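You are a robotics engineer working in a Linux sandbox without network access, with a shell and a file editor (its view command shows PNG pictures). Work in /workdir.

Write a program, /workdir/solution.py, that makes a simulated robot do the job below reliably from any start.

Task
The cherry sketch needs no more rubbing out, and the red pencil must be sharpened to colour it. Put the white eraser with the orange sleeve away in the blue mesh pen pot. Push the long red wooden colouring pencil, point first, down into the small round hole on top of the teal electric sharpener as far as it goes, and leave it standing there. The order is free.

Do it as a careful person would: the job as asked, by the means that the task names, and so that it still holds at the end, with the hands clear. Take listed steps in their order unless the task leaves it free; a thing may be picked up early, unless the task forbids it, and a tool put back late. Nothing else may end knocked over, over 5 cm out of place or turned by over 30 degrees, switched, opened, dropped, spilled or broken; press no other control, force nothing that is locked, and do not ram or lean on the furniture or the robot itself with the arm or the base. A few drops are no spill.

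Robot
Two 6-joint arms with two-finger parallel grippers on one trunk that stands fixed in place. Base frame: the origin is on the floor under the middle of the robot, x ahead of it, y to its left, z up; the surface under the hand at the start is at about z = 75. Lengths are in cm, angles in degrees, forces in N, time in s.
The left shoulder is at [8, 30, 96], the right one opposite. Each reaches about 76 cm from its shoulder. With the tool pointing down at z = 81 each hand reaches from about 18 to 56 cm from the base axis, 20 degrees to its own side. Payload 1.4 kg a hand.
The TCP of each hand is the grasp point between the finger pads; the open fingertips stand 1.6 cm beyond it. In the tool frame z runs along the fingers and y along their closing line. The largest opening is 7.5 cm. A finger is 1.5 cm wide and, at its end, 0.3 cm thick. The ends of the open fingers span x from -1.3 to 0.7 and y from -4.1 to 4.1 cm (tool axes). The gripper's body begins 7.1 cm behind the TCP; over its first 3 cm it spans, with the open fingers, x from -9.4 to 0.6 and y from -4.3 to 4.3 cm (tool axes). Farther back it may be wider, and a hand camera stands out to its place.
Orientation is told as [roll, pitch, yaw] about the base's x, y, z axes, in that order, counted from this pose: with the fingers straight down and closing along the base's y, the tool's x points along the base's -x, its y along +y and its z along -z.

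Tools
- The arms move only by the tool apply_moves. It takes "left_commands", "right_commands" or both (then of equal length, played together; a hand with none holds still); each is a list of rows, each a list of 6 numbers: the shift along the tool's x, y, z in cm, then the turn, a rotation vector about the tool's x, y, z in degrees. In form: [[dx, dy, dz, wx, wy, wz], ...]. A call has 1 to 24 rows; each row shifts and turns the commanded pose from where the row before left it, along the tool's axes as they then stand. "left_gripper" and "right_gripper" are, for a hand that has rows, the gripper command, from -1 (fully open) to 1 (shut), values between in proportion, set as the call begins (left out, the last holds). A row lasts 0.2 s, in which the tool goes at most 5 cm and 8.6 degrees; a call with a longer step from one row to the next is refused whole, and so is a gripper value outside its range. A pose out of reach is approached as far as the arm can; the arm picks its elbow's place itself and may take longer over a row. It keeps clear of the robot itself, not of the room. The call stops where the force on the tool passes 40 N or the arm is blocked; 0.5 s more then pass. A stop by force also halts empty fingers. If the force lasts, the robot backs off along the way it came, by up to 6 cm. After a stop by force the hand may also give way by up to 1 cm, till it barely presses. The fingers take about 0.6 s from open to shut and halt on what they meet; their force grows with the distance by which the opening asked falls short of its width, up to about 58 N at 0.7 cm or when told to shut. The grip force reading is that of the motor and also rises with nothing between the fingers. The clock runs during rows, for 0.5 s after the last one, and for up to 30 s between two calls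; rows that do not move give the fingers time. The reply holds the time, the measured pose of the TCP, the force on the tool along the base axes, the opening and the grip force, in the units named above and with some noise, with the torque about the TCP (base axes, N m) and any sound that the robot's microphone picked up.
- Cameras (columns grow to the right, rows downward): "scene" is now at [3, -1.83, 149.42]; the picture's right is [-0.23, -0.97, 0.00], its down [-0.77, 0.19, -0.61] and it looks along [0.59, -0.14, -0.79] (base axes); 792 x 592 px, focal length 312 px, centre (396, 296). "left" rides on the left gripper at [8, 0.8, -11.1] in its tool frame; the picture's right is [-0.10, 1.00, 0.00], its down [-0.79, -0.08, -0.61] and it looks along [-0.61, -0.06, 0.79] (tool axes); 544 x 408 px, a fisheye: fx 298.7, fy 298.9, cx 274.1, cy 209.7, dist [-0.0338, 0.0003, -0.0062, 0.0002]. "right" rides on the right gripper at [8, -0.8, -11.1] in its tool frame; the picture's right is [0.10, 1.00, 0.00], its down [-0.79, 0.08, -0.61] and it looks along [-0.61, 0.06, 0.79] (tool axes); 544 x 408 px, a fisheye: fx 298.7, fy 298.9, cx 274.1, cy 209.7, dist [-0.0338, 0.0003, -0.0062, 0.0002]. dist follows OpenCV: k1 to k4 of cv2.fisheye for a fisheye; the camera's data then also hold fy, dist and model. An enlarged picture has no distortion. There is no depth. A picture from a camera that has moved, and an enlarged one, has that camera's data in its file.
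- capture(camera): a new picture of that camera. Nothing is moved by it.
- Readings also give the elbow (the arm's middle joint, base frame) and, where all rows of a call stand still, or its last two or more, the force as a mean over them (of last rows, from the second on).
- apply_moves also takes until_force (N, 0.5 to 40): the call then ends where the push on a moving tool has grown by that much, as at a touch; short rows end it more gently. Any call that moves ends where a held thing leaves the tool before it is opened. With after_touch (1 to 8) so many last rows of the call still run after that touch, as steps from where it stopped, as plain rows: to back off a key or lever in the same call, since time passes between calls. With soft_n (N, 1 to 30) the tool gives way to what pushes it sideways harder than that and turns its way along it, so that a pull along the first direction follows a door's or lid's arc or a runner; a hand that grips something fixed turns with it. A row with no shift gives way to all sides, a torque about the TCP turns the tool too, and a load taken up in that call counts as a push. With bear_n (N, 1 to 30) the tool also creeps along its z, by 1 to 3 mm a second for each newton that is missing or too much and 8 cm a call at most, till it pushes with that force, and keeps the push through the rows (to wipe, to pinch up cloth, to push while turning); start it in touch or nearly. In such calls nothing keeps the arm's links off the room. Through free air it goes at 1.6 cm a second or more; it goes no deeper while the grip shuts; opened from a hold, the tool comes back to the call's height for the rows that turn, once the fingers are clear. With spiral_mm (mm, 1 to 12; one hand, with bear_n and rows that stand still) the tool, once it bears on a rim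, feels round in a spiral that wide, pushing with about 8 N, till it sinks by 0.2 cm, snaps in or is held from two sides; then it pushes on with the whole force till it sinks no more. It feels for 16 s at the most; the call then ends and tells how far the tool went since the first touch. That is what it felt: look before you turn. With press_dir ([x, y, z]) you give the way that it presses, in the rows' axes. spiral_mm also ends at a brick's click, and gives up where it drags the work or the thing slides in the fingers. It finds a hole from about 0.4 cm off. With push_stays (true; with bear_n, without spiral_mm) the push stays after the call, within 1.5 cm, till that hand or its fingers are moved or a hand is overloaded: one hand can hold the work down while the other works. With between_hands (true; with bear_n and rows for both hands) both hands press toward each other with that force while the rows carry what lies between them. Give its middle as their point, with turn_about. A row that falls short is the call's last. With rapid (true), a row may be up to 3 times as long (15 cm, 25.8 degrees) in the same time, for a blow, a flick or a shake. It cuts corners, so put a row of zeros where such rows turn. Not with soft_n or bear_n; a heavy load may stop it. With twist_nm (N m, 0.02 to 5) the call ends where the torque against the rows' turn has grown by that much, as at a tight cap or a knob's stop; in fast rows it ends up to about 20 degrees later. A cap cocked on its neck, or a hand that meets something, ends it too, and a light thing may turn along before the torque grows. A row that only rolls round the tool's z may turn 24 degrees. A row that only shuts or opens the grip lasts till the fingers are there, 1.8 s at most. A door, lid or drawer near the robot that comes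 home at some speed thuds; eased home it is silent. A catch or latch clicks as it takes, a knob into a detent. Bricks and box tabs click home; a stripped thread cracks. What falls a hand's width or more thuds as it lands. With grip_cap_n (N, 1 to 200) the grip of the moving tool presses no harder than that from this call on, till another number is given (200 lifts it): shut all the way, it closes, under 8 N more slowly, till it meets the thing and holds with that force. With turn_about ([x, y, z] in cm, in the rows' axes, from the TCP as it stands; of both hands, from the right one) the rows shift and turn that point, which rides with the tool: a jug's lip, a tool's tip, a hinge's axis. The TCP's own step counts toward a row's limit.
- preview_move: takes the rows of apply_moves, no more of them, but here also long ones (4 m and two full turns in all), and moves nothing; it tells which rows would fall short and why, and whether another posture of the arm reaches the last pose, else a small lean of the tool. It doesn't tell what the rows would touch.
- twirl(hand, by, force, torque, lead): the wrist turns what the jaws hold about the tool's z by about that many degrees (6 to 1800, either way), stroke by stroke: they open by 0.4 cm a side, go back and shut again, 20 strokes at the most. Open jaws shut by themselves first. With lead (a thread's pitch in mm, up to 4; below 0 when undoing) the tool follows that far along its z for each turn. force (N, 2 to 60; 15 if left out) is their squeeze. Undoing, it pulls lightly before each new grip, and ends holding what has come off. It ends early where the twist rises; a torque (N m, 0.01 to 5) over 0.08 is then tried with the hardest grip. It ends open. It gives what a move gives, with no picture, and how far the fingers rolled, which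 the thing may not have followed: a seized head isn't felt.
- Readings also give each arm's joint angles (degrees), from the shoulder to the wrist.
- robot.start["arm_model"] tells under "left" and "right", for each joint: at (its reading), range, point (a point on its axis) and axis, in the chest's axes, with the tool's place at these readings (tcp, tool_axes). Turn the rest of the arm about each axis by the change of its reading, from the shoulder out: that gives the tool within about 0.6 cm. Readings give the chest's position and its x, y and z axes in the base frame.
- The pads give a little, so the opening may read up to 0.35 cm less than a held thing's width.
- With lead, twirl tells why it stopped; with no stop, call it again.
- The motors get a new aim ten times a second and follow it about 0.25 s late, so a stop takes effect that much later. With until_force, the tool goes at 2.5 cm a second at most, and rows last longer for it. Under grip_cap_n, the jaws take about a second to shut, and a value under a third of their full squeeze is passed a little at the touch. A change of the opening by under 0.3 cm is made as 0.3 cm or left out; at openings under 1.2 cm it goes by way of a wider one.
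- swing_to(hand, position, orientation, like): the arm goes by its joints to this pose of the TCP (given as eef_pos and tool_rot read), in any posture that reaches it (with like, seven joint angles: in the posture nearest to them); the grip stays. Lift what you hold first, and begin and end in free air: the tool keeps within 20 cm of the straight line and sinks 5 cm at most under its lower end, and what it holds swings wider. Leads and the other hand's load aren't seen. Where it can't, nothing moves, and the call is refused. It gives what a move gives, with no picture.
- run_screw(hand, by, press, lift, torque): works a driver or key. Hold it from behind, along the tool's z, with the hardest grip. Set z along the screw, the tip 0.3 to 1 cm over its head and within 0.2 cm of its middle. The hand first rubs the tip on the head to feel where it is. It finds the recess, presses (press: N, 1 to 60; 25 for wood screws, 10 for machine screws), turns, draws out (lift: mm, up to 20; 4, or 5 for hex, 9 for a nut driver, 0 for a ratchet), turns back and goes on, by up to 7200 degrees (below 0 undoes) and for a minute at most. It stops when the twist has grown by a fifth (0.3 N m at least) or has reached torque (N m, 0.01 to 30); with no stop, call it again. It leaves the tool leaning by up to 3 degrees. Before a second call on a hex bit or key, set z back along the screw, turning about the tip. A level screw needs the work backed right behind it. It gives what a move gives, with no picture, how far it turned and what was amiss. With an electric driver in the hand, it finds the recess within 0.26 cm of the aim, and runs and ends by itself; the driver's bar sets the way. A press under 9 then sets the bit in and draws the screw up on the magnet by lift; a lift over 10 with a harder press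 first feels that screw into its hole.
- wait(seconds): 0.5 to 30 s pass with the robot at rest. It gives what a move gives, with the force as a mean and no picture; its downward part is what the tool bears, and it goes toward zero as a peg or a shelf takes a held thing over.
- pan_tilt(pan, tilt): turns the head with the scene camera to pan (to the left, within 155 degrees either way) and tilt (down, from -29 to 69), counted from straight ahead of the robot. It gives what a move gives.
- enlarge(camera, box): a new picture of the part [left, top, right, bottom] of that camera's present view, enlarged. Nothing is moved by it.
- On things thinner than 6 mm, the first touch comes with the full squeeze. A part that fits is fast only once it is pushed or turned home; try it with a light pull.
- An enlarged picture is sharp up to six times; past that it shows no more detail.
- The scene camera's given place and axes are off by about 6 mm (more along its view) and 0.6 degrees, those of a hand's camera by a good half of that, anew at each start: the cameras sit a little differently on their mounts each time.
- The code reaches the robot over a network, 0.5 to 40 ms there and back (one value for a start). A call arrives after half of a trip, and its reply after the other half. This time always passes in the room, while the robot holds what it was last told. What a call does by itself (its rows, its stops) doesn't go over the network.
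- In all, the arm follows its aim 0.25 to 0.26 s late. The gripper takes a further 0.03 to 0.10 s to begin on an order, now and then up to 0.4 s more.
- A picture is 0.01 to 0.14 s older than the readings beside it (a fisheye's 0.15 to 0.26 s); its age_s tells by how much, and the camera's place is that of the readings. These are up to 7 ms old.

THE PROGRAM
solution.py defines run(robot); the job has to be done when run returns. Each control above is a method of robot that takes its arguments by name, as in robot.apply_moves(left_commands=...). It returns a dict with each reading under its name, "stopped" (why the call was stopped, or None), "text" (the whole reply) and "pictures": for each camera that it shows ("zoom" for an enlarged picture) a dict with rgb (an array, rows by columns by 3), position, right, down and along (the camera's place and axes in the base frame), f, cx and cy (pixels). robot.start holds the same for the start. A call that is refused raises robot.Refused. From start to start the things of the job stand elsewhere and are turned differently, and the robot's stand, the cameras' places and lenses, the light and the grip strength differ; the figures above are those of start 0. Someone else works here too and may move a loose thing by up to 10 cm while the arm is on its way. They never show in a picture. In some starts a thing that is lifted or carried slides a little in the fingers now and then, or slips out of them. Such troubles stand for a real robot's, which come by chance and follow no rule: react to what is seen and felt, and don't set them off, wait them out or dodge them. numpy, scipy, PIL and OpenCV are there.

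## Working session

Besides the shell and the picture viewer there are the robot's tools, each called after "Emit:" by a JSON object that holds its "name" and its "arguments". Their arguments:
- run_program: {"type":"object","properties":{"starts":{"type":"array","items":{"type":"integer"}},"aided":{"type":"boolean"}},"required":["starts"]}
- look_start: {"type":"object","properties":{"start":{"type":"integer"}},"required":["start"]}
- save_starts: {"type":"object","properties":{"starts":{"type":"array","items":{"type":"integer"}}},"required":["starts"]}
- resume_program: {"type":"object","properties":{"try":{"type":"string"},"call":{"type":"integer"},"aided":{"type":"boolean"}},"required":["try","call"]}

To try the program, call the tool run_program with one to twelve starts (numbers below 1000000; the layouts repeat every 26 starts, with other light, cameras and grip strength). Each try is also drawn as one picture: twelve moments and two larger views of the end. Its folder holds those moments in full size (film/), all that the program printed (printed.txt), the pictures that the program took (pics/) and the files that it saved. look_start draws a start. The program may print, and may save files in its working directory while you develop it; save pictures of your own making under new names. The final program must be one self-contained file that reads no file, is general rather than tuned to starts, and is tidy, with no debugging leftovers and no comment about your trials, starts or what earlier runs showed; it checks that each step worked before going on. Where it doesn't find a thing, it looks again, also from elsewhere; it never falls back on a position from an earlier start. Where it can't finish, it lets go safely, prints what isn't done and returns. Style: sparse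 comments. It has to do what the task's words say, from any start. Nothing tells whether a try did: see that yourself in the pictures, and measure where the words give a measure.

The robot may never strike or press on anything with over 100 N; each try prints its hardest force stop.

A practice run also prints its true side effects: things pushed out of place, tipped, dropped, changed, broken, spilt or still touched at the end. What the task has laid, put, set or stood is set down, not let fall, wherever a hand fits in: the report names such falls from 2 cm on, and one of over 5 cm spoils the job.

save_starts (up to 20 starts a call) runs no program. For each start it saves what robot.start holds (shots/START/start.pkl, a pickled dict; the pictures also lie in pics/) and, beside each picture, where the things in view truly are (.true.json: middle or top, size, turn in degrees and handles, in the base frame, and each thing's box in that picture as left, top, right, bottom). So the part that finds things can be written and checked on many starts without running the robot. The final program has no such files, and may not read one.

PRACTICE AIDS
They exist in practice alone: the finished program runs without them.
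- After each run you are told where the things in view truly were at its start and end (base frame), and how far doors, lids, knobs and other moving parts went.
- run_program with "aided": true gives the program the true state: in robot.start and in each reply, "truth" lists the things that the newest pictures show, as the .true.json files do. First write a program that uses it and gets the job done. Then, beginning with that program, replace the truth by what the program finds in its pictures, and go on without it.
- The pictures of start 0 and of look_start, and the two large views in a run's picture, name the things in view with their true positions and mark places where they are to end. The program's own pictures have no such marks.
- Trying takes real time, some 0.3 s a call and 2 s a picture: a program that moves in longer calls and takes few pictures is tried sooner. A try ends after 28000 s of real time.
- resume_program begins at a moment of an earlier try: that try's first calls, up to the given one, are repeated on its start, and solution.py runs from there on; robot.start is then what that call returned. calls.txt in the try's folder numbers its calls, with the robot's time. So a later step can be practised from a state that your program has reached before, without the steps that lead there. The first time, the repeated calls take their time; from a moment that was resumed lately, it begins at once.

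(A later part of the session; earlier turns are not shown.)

View /tmp/m.png

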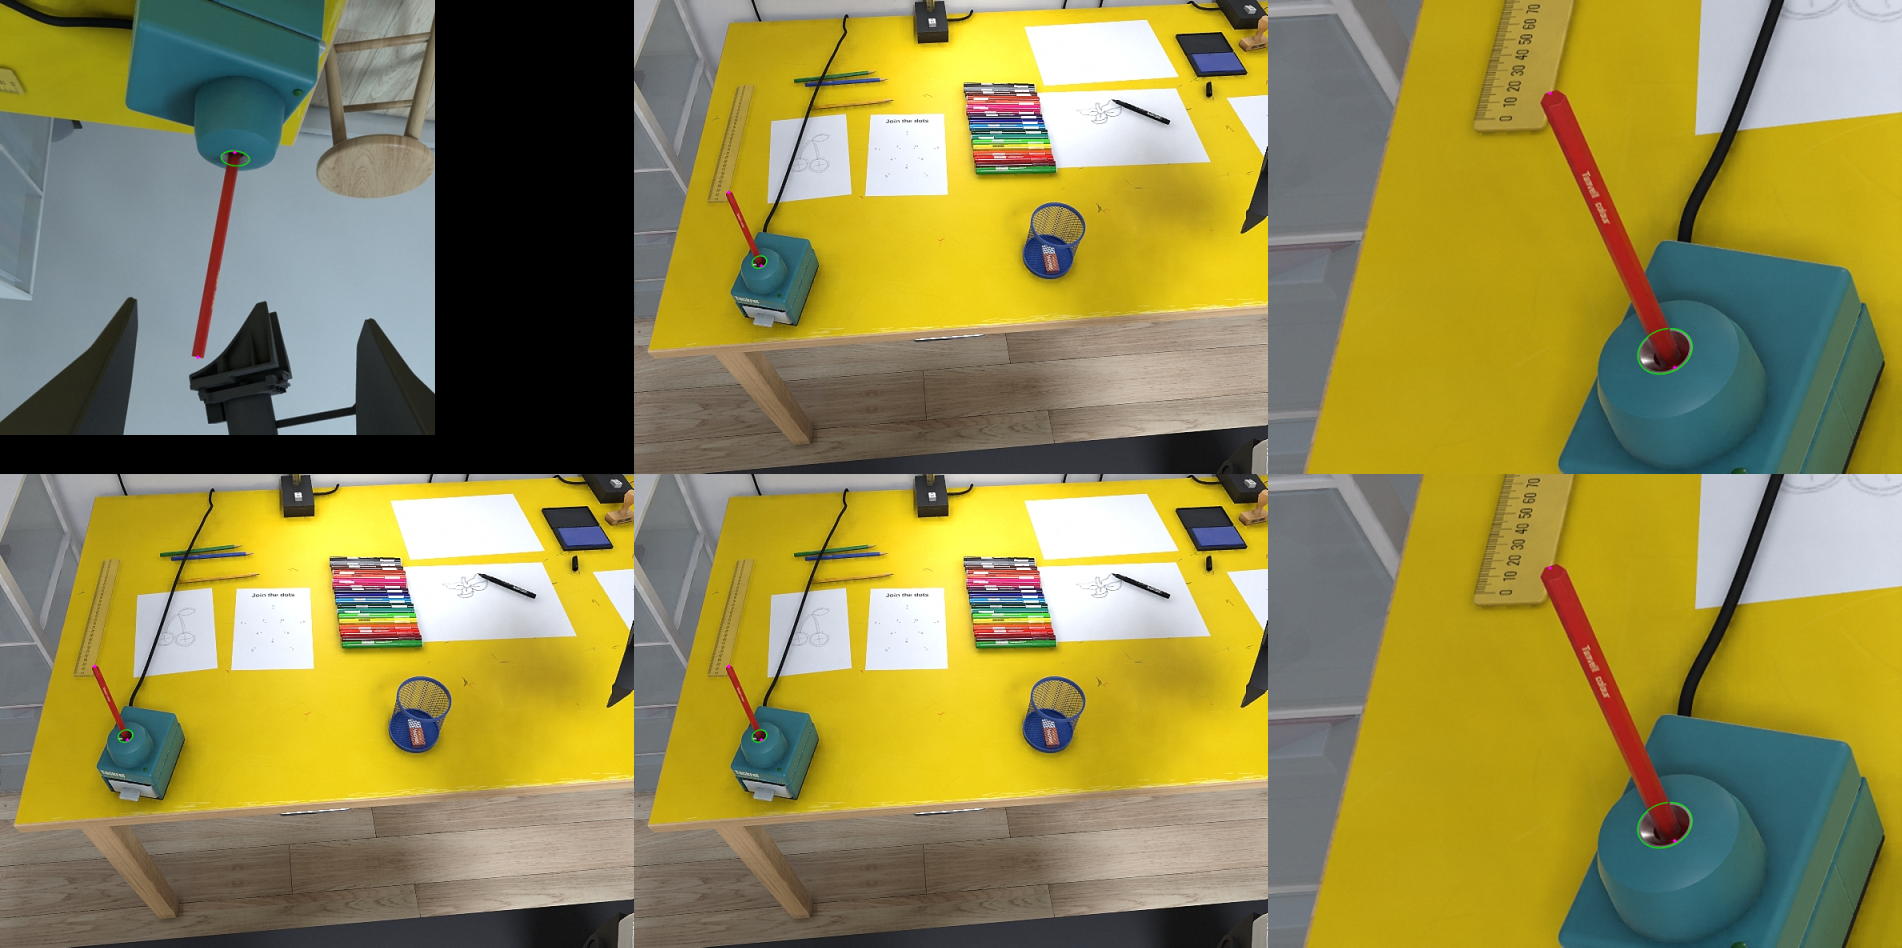

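```bash
cd /workdir && wc -l src/*.py && cat build.sh && cat src/a_geom.py
```

```text
  231 src/a_geom.py
  460 src/b_see.py
  249 src/c_rig.py
  240 src/d_plan.py
   27 src/dbg.py
  509 src/e_job.py
 1716 total
#!/bin/bash
cd /workdir
if [ "$1" = final ]; then cat src/a_geom.py src/b_see.py src/c_rig.py src/d_plan.py src/e_job.py | grep -v '#DBG' > solution.py
else cat src/a_geom.py src/b_see.py src/c_rig.py src/dbg.py src/d_plan.py src/e_job.py > solution.py; fi
python3 -c "import ast;ast.parse(open('solution.py').read())"; wc -l solution.py
"""Puts the eraser in the pen pot and stands the red pencil in the sharpener.

Lengths are in cm. A pose is a pair (TCP position, matrix whose columns are the tool's axes).
"""
from collections import namedtuple
from contextlib import suppress

import cv2
import numpy as np
from scipy.optimize import least_squares
from scipy.spatial import cKDTree
from scipy.spatial.distance import cdist
from scipy.spatial.transform import Rotation

SIDE = {"left": 1, "right": -1}
OTHER = {"left": "right", "right": "left"}
UP = np.array([0.0, 0.0, 1.0])
FLAT = np.array([1.0, 1.0, 0.0])
DESK = 75.0
FINGERTIP = np.array([0.0, 0.0, 1.6])
CAMERA_AXIS = np.array([-0.61, 0.0, 0.79])
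FULL_OPENING = 7.5

PENCIL_LENGTH, PENCIL_CONE = 17.1, 1.7
PENCIL_SIZE = (PENCIL_LENGTH, 0.75, 0.75)
ERASER_SIZE, SLEEVE_LENGTH = (5.0, 2.1, 1.2), 3.2
ERASER_SIZES = [ERASER_SIZE, (5.0, 1.2, 2.1)]  # lying flat and on edge
POT_RADIUS, POT_RIM, POT_HEIGHT = 4.0, 0.4, 9.8
FUNNEL_RADIUS, SHARPENER_HEIGHT, BORE_DEPTH = 1.0, 11.8, 3.8
STANDING_LENGTH = PENCIL_LENGTH - BORE_DEPTH

# A pencil or an eraser; "along" runs toward the pencil's point or the eraser's bare end.
Bar = namedtuple("Bar", "centre along size down", defaults=[-UP])
Sharpener = namedtuple("Sharpener", "mouth facing")


class Trouble(Exception):
    """A step did not work and has to be tried anew."""


# ---------------------------------------------------------------- geometry

def unit(v):
    v = np.asarray(v, float)
    return v / np.linalg.norm(v, axis=-1, keepdims=True)


def norm(v):
    return np.linalg.norm(v, axis=-1)


def heading(degrees):
    a = np.radians(degrees)
    return np.stack([np.cos(a), np.sin(a), np.zeros_like(a)], -1)


def turn(axis, degrees):
    return Rotation.from_rotvec(np.asarray(axis) * np.radians(degrees)[..., None]).as_matrix()


def turn_between(a, b):
    return Rotation.align_vectors([b], [a])[0].as_matrix()


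def angle(a, b):
    return np.degrees(np.arccos(np.clip(np.sum(unit(a) * unit(b), -1), -1, 1)))


def turn_size(a, b):
    return np.degrees(Rotation.from_matrix(a.T @ b).magnitude())


def axes(x, z):
    x, z = np.broadcast_arrays(x, unit(z))
    x = unit(x - z * np.sum(x * z, -1, keepdims=True))
    return np.stack([x, np.cross(z, x), z], -1)


def leaning(camera_side, lean):
    """Tool axes with a level closing line, the fingers leaning away from the camera's side."""
    a = np.radians(lean)[..., None]
    return axes(camera_side * np.cos(a) - UP * np.sin(a), -UP * np.cos(a) - camera_side * np.sin(a))


def grid(*values):
    return [g.ravel() for g in np.meshgrid(*values, indexing="ij")]


def carried(axes_, vectors):
    return np.einsum("...ij,...j->...i", axes_, vectors)


def placed(bar, p, r):
    return Bar(p + r @ bar.centre, r @ bar.along, bar.size, r @ bar.down)


def in_hand(bar, p, r):
    return placed(bar, -r.T @ p, r.T)


def pose_for(held, centre, along, down):
    """The tool pose that puts a held bar at the given place."""
    r = axes(down, along) @ axes(held.down, held.along).T
    return centre - r @ held.centre, r


def on_desk(bar):
    return bar._replace(centre=bar.centre * FLAT + UP * (DESK + bar.size[2] / 2))


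def point_of(bar):
    return bar.centre + bar.along * bar.size[0] / 2


def bar_distance(points, bar):
    """How far the points lie from the bar's axis."""
    return segment_distance(points, point_of(bar), 2 * bar.centre - point_of(bar))


def segment_distance(points, a, b):
    share = np.clip((points - a) @ (b - a) / ((b - a) @ (b - a)), 0, 1)
    return norm(points - a - share[..., None] * (b - a))


# ---------------------------------------------------------------- arm model

X, Y, Z = np.eye(3)
JOINT_LOW = np.array([-145.0, -88, 2, -88, -88, -118])
JOINT_HIGH = np.array([145.0, 118, 175, 88, 88, 118])
UPPER_ARM, FOREARM, WRIST_LINK = 26.4, np.array([-6.0, 0, 24.5]), 7.4
WRIST_TO_TCP = np.array([4.4, 0, 16.63])
LINK_RADII = np.array([6.0, 4.5, 4, 4, 4.5, 4, 4])
FINGER_BALLS = 64


def shoulder(hand):
    return np.array([6.0, 30.0 * SIDE[hand], 96.0])


def chain(hand, q):
    """The TCP pose at joint angles q, and the centres of balls that cover the arm's links."""
    r = turn(Z, q[..., 0])
    root = shoulder(hand) + 2 * r[..., 0]
    r = r @ turn(Y, q[..., 1])
    elbow = root + UPPER_ARM * r[..., 2]
    r = r @ turn(Y, q[..., 2])
    pitch = elbow + r @ FOREARM
    r = r @ turn(Y, q[..., 3])
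    wrist = pitch + WRIST_LINK * r[..., 2]
    balls = [elbow + (pitch - elbow) * t for t in (0, 0.25, 0.5, 0.75, 1)] + [wrist, wrist - 6 * r[..., 0]]
    r = r @ turn(X, q[..., 4]) @ turn(Z, q[..., 5])
    return wrist + r @ WRIST_TO_TCP, r, np.stack(balls, -2)


def joints(hand, p, r):
    """Joint angles for poses, and the degrees to spare before a limit or the stretched elbow."""
    w = p - r @ WRIST_TO_TCP - shoulder(hand)
    yaw = np.degrees(np.arctan2(w[..., 1], w[..., 0]))
    m = turn(Z, -yaw) @ r
    pitch = (np.arctan2(m[..., 0, 2], m[..., 2, 2]) + 1) % (2 * np.pi) - 1
    out = np.hypot(w[..., 0], w[..., 1]) - 2 - WRIST_LINK * np.sin(pitch)
    high = w[..., 2] - WRIST_LINK * np.cos(pitch)
    fore = norm(FOREARM)
    cos = (out ** 2 + high ** 2 - UPPER_ARM ** 2 - fore ** 2) / (2 * UPPER_ARM * fore)
    bend = np.arccos(np.clip(cos, -1, 1))
    lift = np.arctan2(out, high) - np.arctan2(fore * np.sin(bend), UPPER_ARM + fore * np.cos(bend))
    elbow = bend + np.arctan2(-FOREARM[0], FOREARM[2])
    rest = [lift, elbow, pitch - lift - elbow, -np.arcsin(np.clip(m[..., 1, 2], -1, 1)),
            np.arctan2(m[..., 1, 0], m[..., 1, 1])]
    q = np.stack([yaw, *np.degrees(rest)], -1)
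    bend = np.maximum(np.degrees(bend), 1e-3)
    wrist_pitch = JOINT_HIGH[3] - np.abs(q[..., 3]) - np.minimum(400 / bend, 14)
    spare = np.minimum(q - JOINT_LOW, JOINT_HIGH - q).min(-1)
    return q, np.minimum.reduce([spare, wrist_pitch, 78 - np.abs(q[..., 4]), 0.6 * (bend - 18)])


def camera_place(hand):
    return np.array([8.0, 0.8 * SIDE[hand], -11.1])


def hand_balls(hand, opening):
    """Rows of x, y, z and radius in the tool frame. The first FINGER_BALLS rows are the fingers."""
    balls = []
    for depth in (0.2, 1, 2, 3, 4, 5, 6, 7.5):
        radius = min(0.15 + 0.025 * depth + 0.02 * depth ** 2, 1.35)
        back = -0.7 - 0.85 * depth if depth < 7 else -9.4
        balls += [[x, side * (opening / 2 + radius), FINGERTIP[2] - depth, radius]
                  for x in np.linspace(0.6 - radius, back + radius, 4) for side in (-1, 1)]
    balls += [[x, y, -8.6, 1.8] for x in (-8, -4.4, -0.8) for y in (-3, 0, 3)]
    balls += [[-4.4, 0, z, 3.2] for z in (-11.5, -14.5)]
    balls += [[x, 0.4 * SIDE[hand], -12.2, 0.8] for x in (0, 2, 4, 6)]
    return np.array(balls + [[8.5, 0.8 * SIDE[hand], -11.8, 1.5]])


def bar_balls(bar):
    radius = max(bar.size[1:]) / 2 + 0.05
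    steps = np.linspace(-1, 1, int(bar.size[0])) * (bar.size[0] / 2 - 0.7 * radius)
    return np.c_[bar.centre + np.outer(steps, bar.along), np.full(len(steps), radius)]


def tool_balls(hand, p, r, opening, held=None):
    """Centres and radii of the balls of hand and load in the base frame."""
    balls = hand_balls(hand, opening)
    if held:
        balls = np.vstack([balls, bar_balls(held)])
    return p[..., None, :] + balls[:, :3] @ np.swapaxes(r, -1, -2), balls[:, 3]


def arm_balls(hand, q, opening, held=None):
    p, r, links = chain(hand, q)
    centres, radii = tool_balls(hand, p, r, opening, held)
    return np.concatenate([centres, links], -2), np.concatenate([radii, LINK_RADII])


def ball_gap(a, b):
    return (cdist(a[0], b[0]) - a[1][:, None] - b[1]).min()


def sight_gap(eye, targets, centres, radii):
    """How far the balls keep from the lines of sight."""
    return np.min([(segment_distance(centres, eye, target) - radii).min(-1) for target in targets], 0)


def outside(*excess):
    """Distance to a solid, given how far a point lies beyond each of its faces."""
    e = np.stack(excess, -1)
    return norm(np.maximum(e, 0)) + np.minimum(e.max(-1), 0)


def drum_distance(points, centre, radius, height):
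    return outside(norm((points - centre) * FLAT) - radius, points[..., 2] - DESK - height)
```

```bash
cd /workdir && sed -n 1,330p src/b_see.py
```

```text
# ---------------------------------------------------------------- seeing

Shaft = namedtuple("Shaft", "ends width seen wood")
PAINTED_LENGTH = PENCIL_LENGTH - PENCIL_CONE
FINGER_OUTLINE = np.array([[-2.88, 0, -1.72], [-0.7, 0, 1.28], [0.7, 0, 1.28],
                           [0.7, 0.23, 1.28], [0.7, 0.55, -0.72], [0.7, 1.25, -2.72]])


def camera_axes(picture):
    return np.array([picture["right"], picture["down"], picture["along"]])


def reposed(picture, position, spin=np.eye(3)):
    """The picture with its camera turned and put elsewhere."""
    return dict(picture, position=position, **{k: spin @ picture[k] for k in ("right", "down", "along")})


def project(picture, points):
    d = (points - picture["position"]) @ camera_axes(picture).T
    if picture.get("model") == "fisheye":
        off = np.maximum(np.hypot(d[..., 0], d[..., 1]), 1e-9)
        t = np.arctan2(off, d[..., 2])
        scale = t * np.polyval([*picture["dist"][::-1], 1], t * t) / off
    else:
        scale = 1 / np.maximum(d[..., 2], 1e-3)
    focal = np.array([picture["f"], picture.get("fy", picture["f"])])
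    return d[..., :2] * scale[..., None] * focal + [picture["cx"] - 0.5, picture["cy"] - 0.5]


def sample(picture, image, points):
    """The values of an image of this picture where the points appear; zero outside it."""
    uv = np.clip(project(picture, points), -9, 9999).astype(np.float32)
    flat = uv if uv.ndim == 3 else uv[None]
    values = cv2.remap(image, flat[..., 0], flat[..., 1], cv2.INTER_LINEAR)
    return values if uv.ndim == 3 else values[0]


def disc(diameter):
    size = 2 * int(diameter / 2) + 1
    return cv2.getStructuringElement(cv2.MORPH_ELLIPSE, (size, size))


def opened(mask, diameter):
    return cv2.morphologyEx(mask.astype(np.uint8), cv2.MORPH_OPEN, disc(diameter)) > 0


def closed(mask, diameter):
    return cv2.morphologyEx(mask.astype(np.uint8), cv2.MORPH_CLOSE, disc(diameter)) > 0


def pixels_per_cm(picture, point):
    return picture["f"] / norm(point - picture["position"])


def ring(centre, radius, count=72):
    return centre + radius * heading(np.arange(count) * 360.0 / count)


class Colours:
    """Masks of the colours that matter in an RGB image."""

    def __init__(self, rgb):
        smooth = cv2.GaussianBlur(rgb.astype(np.float32) / 255, (0, 0), 0.8)
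        hue, sat, val = cv2.split(cv2.cvtColor(smooth, cv2.COLOR_RGB2HSV))
        hue[hue > 300] -= 360

        def tint(low, high, least_sat, least_val):
            return (hue > low) & (hue < high) & (sat > least_sat) & (val > least_val)

        self.red = tint(-14, 16, 0.42, 0.13)
        self.pink = tint(-14, 14, 0.15, 0.55)
        self.orange = tint(11, 37, 0.5, 0.22) | tint(11, 35, 0.25, 0.6)
        self.wood = tint(12, 44, 0.2, 0.25) & (sat < 0.68)
        self.yellow = tint(38, 66, 0.68, 0.2)
        self.teal = tint(140, 207, 0.26, 0.1)
        self.blue = tint(208, 250, 0.36, 0.12)
        self.white = (sat < 0.3) & (val > 0.42)
        self.dark = val < 0.22
        desk = tint(40, 66, 0.3, 0.3)
        self.pale = (sat < 0.58 * (np.median(sat[desk]) if desk.any() else 0.8)) & (val > 0.25) & ~self.teal
        self.brightness = val


class Plan(Colours):
    """A picture redrawn to scale on a plane; columns run along e1 and rows along e2."""

    def __init__(self, picture, centre, half, cell, e1=X, e2=Y):
        self.picture, self.centre, self.cell, self.e1, self.e2 = picture, centre, cell, e1, e2
        self.u, self.v = (np.arange(-int(h / cell), int(h / cell) + 1) * cell for h in half)
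        self.points = self.place(*np.meshgrid(self.u, self.v))
        super().__init__(sample(picture, picture["rgb"], self.points))

    def place(self, u, v):
        return self.centre + np.multiply.outer(u, self.e1) + np.multiply.outer(v, self.e2)

    def pattern(self, rule, reach):
        """A filter kernel that holds rule(distance from its middle), scaled to sum to one."""
        steps = np.arange(-int(reach / self.cell), int(reach / self.cell) + 1) * self.cell
        kernel = rule(np.hypot(*np.meshgrid(steps, steps))).astype(np.float32)
        return kernel / kernel.sum()

    def share(self, mask, inner, outer):
        """For each cell, the share of the mask between two distances from it."""
        kernel = self.pattern(lambda r: (r >= inner) & (r <= outer), outer)
        return cv2.filter2D(mask.astype(np.float32), -1, kernel, borderType=cv2.BORDER_CONSTANT)

    def peaks(self, score, least, apart, most=4):
        score, found = score.copy(), []
        while len(found) < most and score.max() > least:
            found.append(self.points[np.unravel_index(score.argmax(), score.shape)])
            score[norm(self.points - found[-1]) < apart] = -1
        return found


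def climb(score, start, steps, rounds=5):
    """Pattern search for the highest score, halving the steps each round."""
    best, steps = np.array(start, float), np.array(steps, float)
    top = score(best)
    for _ in range(rounds):
        for _ in range(12):
            tries = [best + sign * step for step in np.diag(steps) for sign in (1, -1)]
            scores = [score(t) for t in tries]
            if max(scores) <= top:
                break
            best, top = tries[int(np.argmax(scores))], max(scores)
        steps /= 2
    return best, top


def camera_error(mount, opening):
    """How far a hand's camera sits from its given place, judged by the outlines of the fingertips."""
    corners = FINGER_OUTLINE + Y * opening / 2
    edge = np.vstack([np.linspace(a, b, 12) for a, b in zip(corners, corners[1:])])
    outward = 0.07 * np.repeat([-Y, -Y, X, Y, Y], 12, 0)
    outer, inner = (np.vstack([points, points * [1, -1, 1]]) for points in (edge + outward, edge - outward))
    light = np.log(cv2.GaussianBlur(mount["rgb"].max(-1).astype(np.float32), (0, 0), 0.8) + 20)
    moves = axes(X, FINGERTIP - mount["position"]).T

    def contrast(k):
        return np.minimum(sample(mount, light, outer - k @ moves) - sample(mount, light, inner - k @ moves), 0.6).mean()

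    steps = np.linspace(-0.9, 0.9, 13)
    k, best = climb(contrast, max(zip(*grid(steps, steps, (-0.7, 0, 0.7))), key=contrast), (0.1, 0.1, 0.3))
    return k @ moves if best > 0.25 else np.zeros(3)


def red_paint(plan):
    """The red in a plan, with the streaks that glare turns pink or white."""
    red = closed(plan.red | plan.pink & ~opened(plan.white, 0.9 / plan.cell), 0.25 / plan.cell)
    return red | closed(red, 0.55 / plan.cell) & plan.white


def trace_shaft(picture, centre, along, across):
    """Follows a thin red band from near centre and returns its ends, or None."""
    for _ in range(3):
        strip = Plan(picture, centre, (19, 1.4), 0.05, along, across)
        red = red_paint(strip)
        core = red[np.abs(strip.v) < 0.26].mean(0) > 0.5
        columns = np.nonzero(core)[0]
        if len(columns) < 30:
            return None
        runs = np.split(columns, np.nonzero(np.diff(columns) > 1)[0] + 1)
        runs = [run for run in runs if len(run) > 9]
        chains = [np.concatenate(runs[i:j + 1]) for i in range(len(runs)) for j in range(i, len(runs))
                  if (runs[j][-1] - runs[i][0]) * strip.cell < PAINTED_LENGTH + 2.5 or i == j]
        if not chains:
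            return None
        labels = np.cumsum(np.diff(red, axis=0, prepend=False), axis=0) * red
        band = (labels == labels[np.abs(strip.v) < 0.26].max(0)) & red
        widths = band.sum(0) * strip.cell
        thin = (widths > 0.37) & (widths < 1.1)
        columns = max(chains, key=lambda c: thin[c].sum() - 0.15 * (c[-1] - c[0]))
        good = columns[thin[columns]]
        if len(good) < 30:
            return None
        middles = (band[:, good] * strip.v[:, None]).sum(0) / band[:, good].sum(0)
        line = least_squares(lambda k: k[0] + k[1] * strip.u[good] - middles, [0.0, 0.0],
                             loss="cauchy", f_scale=0.04).x
        ends = strip.place(strip.u[columns[[0, -1]]], line[0] + line[1] * strip.u[columns[[0, -1]]])
        normal = np.cross(along, across)
        centre, along = ends.mean(0), unit(ends[1] - ends[0])
        across = np.cross(normal, along)
    wood = []
    for end, outward in ((ends[0], -along), (ends[1], along)):
        beyond = Plan(picture, end + 0.65 * outward, (0.4, 0.15), 0.05, outward, across)
        wood.append(beyond.wood.mean() - 0.5 * (beyond.yellow | beyond.white).mean())
    order = np.argsort(wood)[::-1]
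    straight = np.abs(line[0] + line[1] * strip.u[good] - middles) < 0.12
    return Shaft(ends[order], np.median(widths[good]), straight.sum() * strip.cell, np.array(wood)[order])


def find_shafts(plan, directions=np.arange(180.0)):
    """Thin red bands in a plan, the longest first. The end that shows more bare wood comes first."""
    red = red_paint(plan)
    rows, columns = np.nonzero(red & ~opened(red, 1.15 / plan.cell))
    uv = np.stack([plan.u[columns], plan.v[rows]], -1)[::max(1, len(rows) // 6000)]
    normals = heading(directions + 90)[:, :2]
    profile = np.r_[[-0.5] * 5, [0.0] * 2, [1.0] * 7, [0.0] * 2, [-0.5] * 5]
    shafts = []
    for _ in range(5):
        if len(uv) < 20:
            break
        offsets = uv @ normals.T
        bins = np.round((offsets - offsets.min()) / 0.1).astype(int) + 10
        votes = np.array([np.convolve(np.bincount(b, minlength=bins.max() + 11), profile, "same") for b in bins.T])
        k, peak = np.unravel_index(votes.argmax(), votes.shape)
        near = np.abs(bins[:, k] - peak)
        if not (near <= 3).any():
            break
        middle = np.median(uv[near <= 3] @ [normals[k, 1], -normals[k, 0]])
        across = normals[k, 0] * plan.e1 + normals[k, 1] * plan.e2
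        along = normals[k, 1] * plan.e1 - normals[k, 0] * plan.e2
        centre = plan.centre + across * (offsets.min() + (peak - 10) * 0.1) + along * middle
        shaft = trace_shaft(plan.picture, centre, along, across)
        if shaft:
            shafts.append(shaft)
        uv = uv[near > 6]
    return sorted(shafts, key=lambda s: -s.seen)


def pencil_of(shaft):
    forward = unit(shaft.ends[0] - shaft.ends[1])
    return Bar(shaft.ends[0] + (PENCIL_CONE - PENCIL_LENGTH / 2) * forward, forward, PENCIL_SIZE)


def box_corners(centre, along, size):
    signs = np.array(grid(*[(-0.5, 0.5)] * 3)).T
    return centre + (signs * size) @ np.array([along, np.cross(UP, along), UP])


def outline(picture, corners, origin, shape):
    """The share of each pixel of a crop that a convex solid covers."""
    uv = project(picture, corners) - origin
    hull = cv2.convexHull(np.round((uv - 0.7 * unit(uv - uv.mean(0) + 1e-6)) * 16).astype(np.int32))
    return cv2.fillConvexPoly(np.zeros(shape, np.uint8), hull, 255, cv2.LINE_AA, 4) / np.float32(255)


def eraser_spots(plan, expected=False):
    """Places in a plan where an orange patch of about the sleeve's size lies, the likeliest first.

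    Where the eraser is expected in the plan's middle, white patches count as well.
    """
    orange = closed(plan.orange, 0.7 / plan.cell) & (plan.orange | ~plan.red)
    spots = []
    for mask in (orange, orange | plan.pale)[:1 + expected]:
        count, labels = cv2.connectedComponents(opened(mask, 0.6 / plan.cell).astype(np.uint8))
        areas = np.bincount(labels.ravel()) * plan.cell ** 2
        kept = sorted((k for k in range(1, count) if 2 < areas[k] < 60), key=lambda k: abs(np.log(areas[k] / 10)))
        found = [plan.points[labels == k].mean(0) for k in kept]
        spots += sorted(found, key=lambda spot: expected and norm(spot - plan.centre))
    return spots


def fit_eraser(picture, spot, sizes, height_doubt):
    """Fits the eraser's shape to the patch at spot. Returns it with the quality of the match.

    The sleeve's top may mirror a lamp and look white.
    """
    density = pixels_per_cm(picture, spot)
    shrink = min(1.0, 20 / density)
    rgb = cv2.resize(picture["rgb"], None, fx=shrink, fy=shrink, interpolation=cv2.INTER_AREA)
    picture = dict(picture, **{k: picture[k] * shrink for k in ("f", "fy", "cx", "cy") if k in picture})
    density *= shrink
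    reach = int(5.5 * density)
    origin = project(picture, spot).round() - reach
    shape = (2 * reach + 1,) * 2
    colours = Colours(cv2.warpAffine(rgb, np.float32([[1, 0, -origin[0]], [0, 1, -origin[1]]]), shape))
    lettered = closed(colours.orange, 0.5 * density) & (colours.orange | ~colours.red)
    patches = cv2.connectedComponents(opened(lettered, 0.25 * density).astype(np.uint8))[1]
    middle = slice(reach - int(1.2 * density), reach + int(1.2 * density))
    orange = (np.isin(patches, patches[middle, middle]) & (patches > 0)).astype(np.float32)
    known = 1 - cv2.dilate(opened(colours.dark, 0.3 * density).astype(np.float32), disc(3))
    pale = colours.pale * (1 - orange) * known
    other = known * (1 - orange) - pale
    orange *= known
    mirror = pale * (colours.brightness > 0.6)
    moves = axes(UP, spot - picture["position"]).T

    def place(k, size):
        return spot + UP * (size[2] - ERASER_SIZE[2]) / 2 + k[:3] @ moves, heading(k[3])

    def match(k, size):
        sleeve, along = place(k, size)
        corners = box_corners(sleeve, along, (SLEEVE_LENGTH, *size[1:]))
        bare = box_corners(sleeve + along * size[0] / 2, along, (size[0] - SLEEVE_LENGTH, *size[1:]))
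        wider = box_corners(sleeve + along * (size[0] - SLEEVE_LENGTH) / 2, along, np.add(size, 0.6))
        cover, top, end, halo = (outline(picture, c, origin, shape) for c in (corners, corners[1::2], bare, wider))
        halo -= np.maximum(cover, end)
        if (picture["position"] - sleeve) @ along > SLEEVE_LENGTH / 2:
            cover *= 1 - end
        else:
            end *= 1 - cover
        hit, glare = np.vdot(cover, orange), np.vdot(top, mirror)
        right = hit + 0.5 * (glare + np.vdot(end, pale))
        wrong = orange.sum() - hit + np.vdot(cover + 0.5 * end, other)
        wrong += 0.5 * (np.vdot(cover + halo, pale) - glare)
        return right / (right + wrong + 1) - 0.02 * ((sleeve[2] - DESK - size[2] / 2) / height_doubt) ** 2

    starts = [(np.array([0, 0, 0, yaw]), size) for size in sizes for yaw in np.arange(0, 360, 20.0)]
    fits = [(*climb(lambda k: match(k, size), k, (0.4, 0.4, 0.8, 8), 1), size) for k, size in starts]
    fits = [(*climb(lambda k: match(k, size), k, (0.2, 0.2, 0.6, 4), 4), size)
            for k, _, size in sorted(fits, key=lambda f: -f[1])[:4]]
    k, quality, size = max(fits, key=lambda f: f[1] + 0.03 * (f[2] == ERASER_SIZE))
    sleeve, along = place(k, size)
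    return Bar(sleeve + along * (size[0] - SLEEVE_LENGTH) / 2, along, size), quality


def eraser_slip(picture, eraser):
    """How far the held eraser has slid between the pads, judged by the outline of its end that faces the camera."""
    forward = eraser.along * np.sign((picture["position"] - eraser.centre) @ eraser.along)
    frame = np.array([forward, np.cross(eraser.down, forward), eraser.down])
    steps = np.linspace(-0.8, 0.8, 10)
    edge = np.vstack([X + Z + np.outer(steps, Y), X + Y + np.outer(steps, Z), X - Y + np.outer(steps, Z)])
    edge = eraser.centre + (edge * (np.array(eraser.size) - [0, 0.06, 0.06]) / 2) @ frame
    outward = 0.1 * np.repeat([Z, Y, -Y], len(steps), 0) @ frame
    slide, sink = grid(np.arange(-2.0, 2.05, 0.1), np.arange(-1.0, 1.05, 0.07))
    slips = np.outer(slide, forward) + np.outer(sink, eraser.down)
    colours = Colours(picture["rgb"])
    layers = np.dstack([np.log(cv2.GaussianBlur(picture["rgb"].astype(np.float32), (0, 0), 1.5) + 20),
                        colours.orange | colours.pale]).astype(np.float32)
    inner, outer = (sample(picture, layers, slips[:, None] + edge + sign * outward) for sign in (-1, 1))
    contrast = np.minimum(norm((inner - outer)[..., :3]) / 0.5, 1)
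    score = (inner[..., 3] * (contrast - 0.25 * outer[..., 3])).mean(-1) - 0.03 * slide ** 2 - 0.15 * (sink - 0.3) ** 2
    return slips[score.argmax()] * (score.max() > max(0.55, score[norm(slips) < 0.6].max() + 0.1))


def cord_in(plan):
    """The points of a plan of the desk that belong to long, thin, black things."""
```

```bash
cd /workdir && sed -n 330,460p src/b_see.py; cat src/c_rig.py
```

```text
    """The points of a plan of the desk that belong to long, thin, black things."""
    black = (plan.brightness < 0.5 * np.median(plan.brightness[plan.yellow])) & ~(plan.red | plan.teal | plan.blue)
    thin = closed(black & ~opened(black, 1.4 / plan.cell), 0.6 / plan.cell)
    count, labels = cv2.connectedComponents(thin.astype(np.uint8))
    no_shadow = plan.share(plan.red | plan.orange, 0, 1.0) < 0.02
    long = np.bincount(labels[no_shadow], minlength=count) * plan.cell ** 2 > 2
    return plan.points[thin & long[labels]] * FLAT + UP * (DESK + 0.3)


def orange_in_pot(picture, pot):
    """The area of orange that shows on the floor of the pot."""
    floor = Plan(picture, pot * FLAT + UP * (DESK + 1.5), (5.5, 5.5), 0.04)
    orange = opened(closed(floor.orange, 0.4 / floor.cell), 0.3 / floor.cell)
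    if not orange.any() or norm(np.median(floor.points[orange], 0) - floor.centre) > POT_RADIUS - 0.4:
        return 0.0
    return orange.sum() * floor.cell ** 2


def find_pot(picture, centre, half, height_doubt=0.2):
    """The middle of the pot's rim near centre, or None."""
    level = centre * FLAT + UP * (DESK + POT_HEIGHT - 0.3)
    density, rim = pixels_per_cm(picture, level), POT_RADIUS - 0.15
    rgb = cv2.GaussianBlur(picture["rgb"].astype(np.float32), (0, 0), 0.6)
    blueness = np.clip((rgb[..., 2] - rgb[..., :2].max(-1)) / (rgb[..., 2] + 20), -0.06, 0.2)
    solid = opened(blueness > 0.15, 1.6 * density).astype(np.float32)
    bands = np.maximum(cv2.morphologyEx(blueness, cv2.MORPH_TOPHAT, disc(1.6 * density)) / 0.26, 0.6 * solid)
    bands = cv2.GaussianBlur(cv2.dilate(bands, disc(0.15 * density)), (0, 0), max(0.12 * density, 0.6))
    plan = Plan(picture, level, half, 0.12)
    flat = sample(picture, bands, plan.points)
    rough = plan.share(flat, rim - 0.3, rim + 0.3)
    rough -= 0.4 * (plan.share(flat, rim + 0.9, rim + 1.3) + plan.share(flat, rim - 1.6, rim - 1.1))
    best, best_score = None, 0.7
    for spot in plan.peaks(rough, 0.08, 1.5, most=6):
        moves = axes(UP, spot - picture["position"]).T

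        def share(image, k, radius, depth=0.0):
            tilt = Rotation.from_rotvec([k[3], k[4], 0], degrees=True).as_matrix()
            return sample(picture, image, spot + k[:3] @ moves + ring(-depth * UP, radius, 120) @ tilt.T).mean()

        def unlikely(k):
            return 0.015 * ((k[:3] @ moves)[2] ** 2 + (k[3] ** 2 + k[4] ** 2) / 64) / height_doubt ** 2

        k, _ = climb(lambda k: share(bands, k, rim) + 0.3 * share(solid, k, 3.6, POT_HEIGHT - 0.7) - unlikely(k),
                     np.zeros(5), (0.3, 0.3, 0.5, 4, 4))
        on_rim = share(bands, k, rim) - share(bands, k, rim + 1.1) - unlikely(k)
        score = on_rim + 0.5 * share(solid, k, 3.0, POT_HEIGHT - 0.7)
        if on_rim > 0.25 and score > best_score:
            best, best_score = spot + k[:3] @ moves + 0.3 * UP, score
    return best


def find_mouth(picture, centre, half):
    """The middle of the funnel, a round island in the teal, on the level of the sharpener's top; or None."""
    plan = Plan(picture, centre * FLAT + UP * (DESK + SHARPENER_HEIGHT), half, 0.1)
    score = plan.share(plan.teal, 1.2, 1.6) - plan.share(plan.teal, 0, 0.8) - plan.share(plan.yellow, 0, 0.8)
    for spot in plan.peaks(score, 0.45, 2.0):
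        for _ in range(2):
            edge = funnel_edge(picture, spot)
            if len(edge) < 24:
                break
            fit = least_squares(lambda k: norm(edge[:, :2] - k[:2]) - k[2], [*spot[:2], FUNNEL_RADIUS],
                                loss="cauchy", f_scale=0.05)
            spot = np.r_[fit.x[:2], spot[2]]
        else:
            round_edge = (np.abs(fit.fun) < 0.15).sum() > max(22, 0.7 * len(edge))
            around = Colours(sample(picture, picture["rgb"], np.array([ring(spot, r) for r in (1.5, 1.7, 1.9)])))
            if round_edge and abs(fit.x[2] / FUNNEL_RADIUS - 1) < 0.25 and around.teal.mean() > 0.6:
                return spot
    return None


def funnel_edge(picture, spot):
    """Points at which the teal begins, going outward from spot."""
    radii = np.arange(0.4, 1.7, 0.02)
    spokes = heading(np.arange(0, 360, 5.0))
    rgb = sample(picture, picture["rgb"], spot + radii[:, None, None] * spokes)
    colours = Colours(rgb)
    teal = cv2.blur(colours.teal.astype(np.float32), (1, 7))
    first = (teal > 0.5).argmax(0)
    found = (teal > 0.95).any(0) & (first > 0) & ~colours.red[radii > 0.85].any(0)
    return (spot + radii[first, None] * spokes)[found]


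def centred_on_funnel(picture, mouth, tilt_doubt):
    """The picture with its camera placed so that the funnel in it lies level at mouth; or None."""
    across = unit(np.cross(UP, mouth - picture["position"]))
    for pitch in np.array([0, -0.8, 0.8, -1.6, 1.6]) * tilt_doubt:
        pitched = reposed(picture, picture["position"], turn(across, pitch))
        spot = find_mouth(pitched, mouth, (8, 8))
        if spot is not None:
            break
    else:
        return None
    picture = pitched
    rays = funnel_edge(picture, spot) - picture["position"]

    def camera(k):
        spin = Rotation.from_rotvec([k[3], k[4], 0], degrees=True).as_matrix()
        return mouth + k[:3] + spin @ (picture["position"] - spot) * k[5], spin

    def misses(k):
        eye, spin = camera(k)
        turned = rays @ spin.T
        hits = eye + turned * (mouth[2] - eye[2]) / turned[:, 2:]
        return np.r_[norm(hits - mouth) - FUNNEL_RADIUS, k[2], 0.04 * k[3:5] / tilt_doubt, 4 * (k[5] - 1) / tilt_doubt ** 2]

    return reposed(picture, *camera(least_squares(misses, [0, 0, 0, 0, 0, 1.0], loss="soft_l1", f_scale=0.04).x))


def upright_shaft(picture, mouth):
    """The red shaft that rises over the mouth, its lower end first; or None."""
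    across = unit(np.cross(UP, mouth - picture["position"]))
    plan = Plan(picture, mouth + 7.5 * UP, (7.5, 8), 0.06, UP, across)
    for shaft in find_shafts(plan, np.arange(-40.0, 41)):
        order = np.argsort(shaft.ends[:, 2])
        if shaft.seen > 3 and 0.45 < shaft.width < 1.05 and norm(shaft.ends[order[0]] - mouth) < 12:
            return shaft._replace(ends=shaft.ends[order], wood=shaft.wood[order])
    return None


def fit_sharpener(picture, mouth):
    """The way the sharpener faces, from its teal outline."""
    shape = picture["rgb"].shape[:2]
    teal = closed(Colours(picture["rgb"]).teal, pixels_per_cm(picture, mouth)).astype(np.float32)
    turret = outline(picture, np.vstack([ring(mouth - UP * 0.5, 2.6), ring(mouth - UP * 3, 3.0)]), 0, shape)

    def overlap(facing):
        body = box_corners(mouth * FLAT - 1.8 * facing + UP * (DESK + 4.4), facing, (11, 8.4, 8.2))
        return (np.maximum(outline(picture, body, 0, shape), turret) * (teal - 0.5)).sum()

    return Sharpener(mouth, max(heading(np.arange(0, 360, 5.0)), key=overlap))


# ---------------------------------------------------------------- moving

EMPTY_GRIP = 0.15


class Room:
    """What is known to stand and lie on the desk."""

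    def __init__(self):
        self.pot = None
        self.sharpener = None
        self.pencil_stands = False
        self.clutter = self.cord = np.empty((0, 3))
        self.blind_views = []  # directions of view in which a thing failed to show
        self.eye = None
        self.front = None

    @property
    def middle(self):
        """A place on the desk that both arms reach, away from its edge."""
        return np.array([np.clip(self.front + 11, 46, 52), -2.0, DESK])

    def shift(self, by):
        self.clutter, self.cord = self.clutter + by, self.cord + by
        if self.pot is not None:
            self.pot = self.pot + by
        if self.sharpener:
            self.sharpener = self.sharpener._replace(mouth=self.sharpener.mouth + by)

    def gaps(self, centres, radii, without=None):
        """The distance of each ball from the nearest standing thing."""
        gap = np.full(centres.shape[:-1], 50.0)
        if self.pot is not None and without != "pot":
            gap = np.minimum(gap, drum_distance(centres, self.pot, POT_RADIUS, POT_HEIGHT))
        if self.sharpener:
            mouth, facing = self.sharpener
            along, across = (centres - mouth) @ facing, np.abs((centres - mouth) @ np.cross(UP, facing))
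            body = outside(np.abs(along + 1.8) - 5.5, across - 4.2, centres[..., 2] - DESK - 8.6)
            tray = outside(np.abs(along - 4) - 1.5, across - 2, centres[..., 2] - DESK - 4.6)
            gap = np.minimum.reduce([gap, body, tray, drum_distance(centres, mouth, 3.0, SHARPENER_HEIGHT)])
            if self.pencil_stands:
                gap = np.minimum(gap, drum_distance(centres, mouth, 1.5, SHARPENER_HEIGHT + STANDING_LENGTH))
        return gap - radii

    def clutter_without(self, bar):
        return self.clutter[bar_distance(self.clutter, bar) > max(bar.size[1:]) / 2 + 1.0]

    def clutter_gaps(self, centres, radii, apart_from=None):
        """The distance of each ball from the low things on the desk."""
        cells = self.clutter_without(apart_from) if apart_from else self.clutter
        return cKDTree(cells).query(centres, distance_upper_bound=8)[0] - radii - 0.5

    def cord_near(self, bar, within):
        return self.cord[bar_distance(self.cord, bar) < within]

    def cord_gaps(self, bar, p, r, opening):
        """For poses at a bar, how far the cord keeps from the space that the closing fingers sweep."""
        x, y, z = np.moveaxis((self.cord_near(bar, 7) - p[:, None]) @ r, -1, 0)
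        depth = FINGERTIP[2] - z
        gaps = outside(x - 0.7, -0.76 * (x + 0.7 + 0.85 * depth), np.abs(y) - opening / 2 - 0.4, -depth)
        return gaps.min(-1, initial=9)


class Arm:
    """One arm: its readings, the pose last commanded, and moves that keep clear of the room."""

    def __init__(self, robot, readings, room, name):
        self.robot, self.readings, self.room, self.name = robot, readings, room, name
        self.aim = self.pose
        self.opening = FULL_OPENING
        self.shut = False
        self.held = None
        self.partner = None
        self.failed_grasps = []
        self.sag = 0.0  # how much lower than read the fingers are, as felt on the desk

    @property
    def pose(self):
        rot = Rotation.from_euler("xyz", self.readings[self.name + "_tool_rot"], degrees=True)
        return np.array(self.readings[self.name + "_eef_pos"]), rot.as_matrix() @ np.diag([-1.0, 1, -1])

    @property
    def height(self):
        return self.pose[0][2]

    @property
    def lag(self):
        return self.height - self.aim[0][2]

    @property
    def width(self):
        return self.readings[self.name + "_gripper_width"]

    def balls(self, q=None):
        q = joints(self.name, *self.pose)[0] if q is None else q
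        return arm_balls(self.name, q, self.opening, self.held)

    def play(self, poses, **options):
        """Sends the arm through the poses."""
        for first in range(0, len(poses), 24):
            chunk = poses[first:first + 24]
            rows = [[*(r0.T @ (p - p0)), *Rotation.from_matrix(r0.T @ r).as_rotvec(degrees=True)]
                    for (p0, r0), (p, r) in zip([self.aim, *chunk], chunk)]
            reply = self.robot.apply_moves(**{self.name + "_commands": np.round(rows, 4).tolist()}, **options)
            self.readings.update(reply)
            self.aim = chunk[-1]
            trace(self, reply, options)  #DBG
            fell_short = reply["stopped"] or "out of reach" in reply["text"]
            if fell_short:
                self.relax()
            if self.held and self.width < EMPTY_GRIP:
                raise Trouble("the %s hand has lost what it held" % self.name)
            if fell_short:
                if norm(self.pose[0] - poses[-1][0]) > 2.0:
                    raise Trouble("the %s arm did not get where it was sent" % self.name)
                return

    def relax(self):
        """Makes the pose that the arm is in its commanded pose."""
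        self.aim = self.pose
        position, orientation, like = (self.readings[self.name + k] for k in ("_eef_pos", "_tool_rot", "_joint angles"))
        with suppress(self.robot.Refused):
            self.readings.update(self.robot.swing_to(hand=self.name, position=position, orientation=orientation,
                                                     like=like))
            log('   relax', self.name, self.pose[0] - self.aim[0])  #DBG

    def slide(self, p, r=None, step=1.5):
        """Moves the commanded pose along a straight line, as far as the joints allow, and lets the arm come to rest."""
        p0, r0 = self.aim
        spin = Rotation.from_matrix(r0.T @ (r0 if r is None else r)).as_rotvec()
        shares = np.linspace(0, 1, 41)
        spare = joints(self.name, p0 + np.outer(shares, p - p0),
                       r0 @ Rotation.from_rotvec(np.outer(shares, spin)).as_matrix())[1]
        share = shares[np.minimum.accumulate(spare) > min(-3.0, spare[0] - 0.3)][-1]
        if share < 1: log('   slide clipped', share, spare[0])  #DBG
        count = int(share * max(norm(p - p0) / step, np.degrees(norm(spin)) / 4)) + 1
        shares = [*(share * np.arange(1, count + 1) / count), share]
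        self.play([(p0 + (p - p0) * t, r0 @ Rotation.from_rotvec(spin * t).as_matrix()) for t in shares])

    def shift(self, by, step=1.5):
        self.slide(self.aim[0] + by, step=step)

    def settle(self, p, within, tries=4):
        """Brings the measured pose to p, against the sag and friction of the joints."""
        for _ in range(tries):
            miss = p - self.pose[0]
            if norm(miss * [1, 1, 0.4]) < within:
                return
            lead = self.aim[0] + miss - p
            self.slide(p + lead * min(1.0, 2.2 / max(norm(lead), 1e-6)))

    def lower(self, expected, doubt, wary=0.0):
        """Goes straight down until the hand is held up, with care from doubt + wary above the expected height on.

        Returns how far above the expected height the hand stopped.
        """
        line, free_lag = self.pose[0], 0.5
        for _ in range(20):
            before = self.height
            if before < expected - doubt - 0.5:
                break
            step = np.clip(before - expected - wary - 0.8, 0.7, 1.6)
            free = self.lag < free_lag + 0.4
            self.shift(0.6 * free * (line - self.pose[0]) * FLAT - UP * step, 0.6)
            press = 1.1 if self.height < expected + doubt + wary else 1.8
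            if before - self.height > 0.7 * step:
                free_lag = max(0.5, self.lag)
            elif before - self.height < 0.25 and self.lag > free_lag + press or self.lag > 4:
                break
        self.shift(UP * max(0.0, self.lag - free_lag - 0.3))
        log('   lower: off', round(self.height - expected, 2))  #DBG
        return self.height - expected

    def feel_in(self):
        """Pushes the held pencil down while feeling round for the way in."""
        rows, down = {self.name + "_commands": [[0.0] * 6] * 3}, (-self.aim[1][2]).round(3).tolist()
        self.readings.update(self.robot.apply_moves(**rows, bear_n=10, spiral_mm=6, press_dir=down))
        trace(self, self.readings, {})  #DBG
        self.relax()

    def grip(self, opening):
        self.held, self.shut = None, opening == 0
        self.play([self.aim] * 4, **{self.name + "_gripper": float(1 - 2 * opening / FULL_OPENING)})
        self.opening = max(opening, self.width)

    def clearance(self, q):
        """For each row of joint angles, the least distance to desk, standing things and other arm."""
        centres, radii = self.balls(q)
        gap = np.minimum(self.room.gaps(centres, radii), centres[..., 2] - radii - DESK).min(-1)
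        other = self.partner.balls()
        return np.minimum(gap, [ball_gap((c, radii), other) for c in centres])

    def route(self, start, goal):
        """A clear chain of joint angles from start to goal."""
        def filled(stops):
            counts = [int(np.abs(b - a).max() / 3) + 2 for a, b in zip(stops, stops[1:])]
            return np.vstack([np.linspace(a, b, n) for a, b, n in zip(stops, stops[1:], counts)])

        def raised(q, height):
            p, r, _ = chain(self.name, q)
            higher, spare = joints(self.name, p + UP * height, r)
            return higher if spare > 0 else q - [0, 1.2 * height, 0, 0, 0, 0]

        heights = sorted(((a, b) for a in (0, 4, 8, 13, 20) for b in (0, 4, 8, 13, 20)), key=sum)
        options = [[start, raised(start, a), raised(goal, b), goal] for a, b in heights]
        rng = np.random.default_rng(0)
        for _ in range(120):
            middle = raised((start + goal) / 2, 10) + rng.normal(0, 18, 6)
            middle = np.clip(middle, JOINT_LOW + [10, 10, 45, 18, 18, 10], JOINT_HIGH - 18)
            options.append([start, raised(start, rng.uniform(0, 10)), middle, raised(goal, rng.uniform(0, 10)), goal])
        ends = self.clearance(np.array([start, goal]))
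        best, best_excess = None, -3.0
        for stops in options:
            path = filled(stops)
            tcp = chain(self.name, path)[0]
            needed = np.minimum.reduce([np.full(len(path), 3.5), ends[0] - 0.3 + 0.2 * norm(tcp - tcp[0]),
                                        ends[1] - 0.3 + 0.2 * norm(tcp - tcp[-1])])
            gap = self.clearance(path)
            excess = (gap - needed).min()
            if excess >= 0:
                return path
            if excess > best_excess and gap.min() > min(1.5, ends.min() - 0.3):
                best, best_excess = path, excess
        if best is None:
            raise Trouble("no clear way for the %s arm" % self.name)
        return best

    def travel(self, p, r):
        """Goes to a pose by a clear way, starting and ending gently."""
        path = self.route(joints(self.name, *self.aim)[0], joints(self.name, p, r)[0])
        tcp, tool, _ = chain(self.name, path)
        spins = Rotation.from_matrix(np.swapaxes(tool[:-1], 1, 2) @ tool[1:]).magnitude()
        pace = 0.75 if self.held else 1.0
        effort = np.r_[0, np.cumsum(np.maximum(norm(np.diff(tcp, axis=0)) / 4, np.degrees(spins) / 7) / pace + 1e-6)]
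        count = int(effort[-1]) + 3
        speed = np.minimum(1, (np.minimum(np.arange(count), np.arange(count)[::-1]) + 0.5) / 2)
        marks = effort[-1] * np.cumsum(speed) / speed.sum()
        tcp, tool, _ = chain(self.name, np.stack([np.interp(marks, effort, column) for column in path.T], -1))
        self.play([*zip(tcp, tool), (tcp[-1], tool[-1])])

    def park(self):
        """Takes the arm aside, out of the scene camera's view of the desk."""
        p, r, _ = chain(self.name, np.array([28.0 * SIDE[self.name], 8, 105, 47, 0, 0]))
        if norm(p - self.aim[0]) > 1:
            self.travel(p, r)
        if norm(self.pose[0] - self.aim[0]) > 2:
            self.relax()
```

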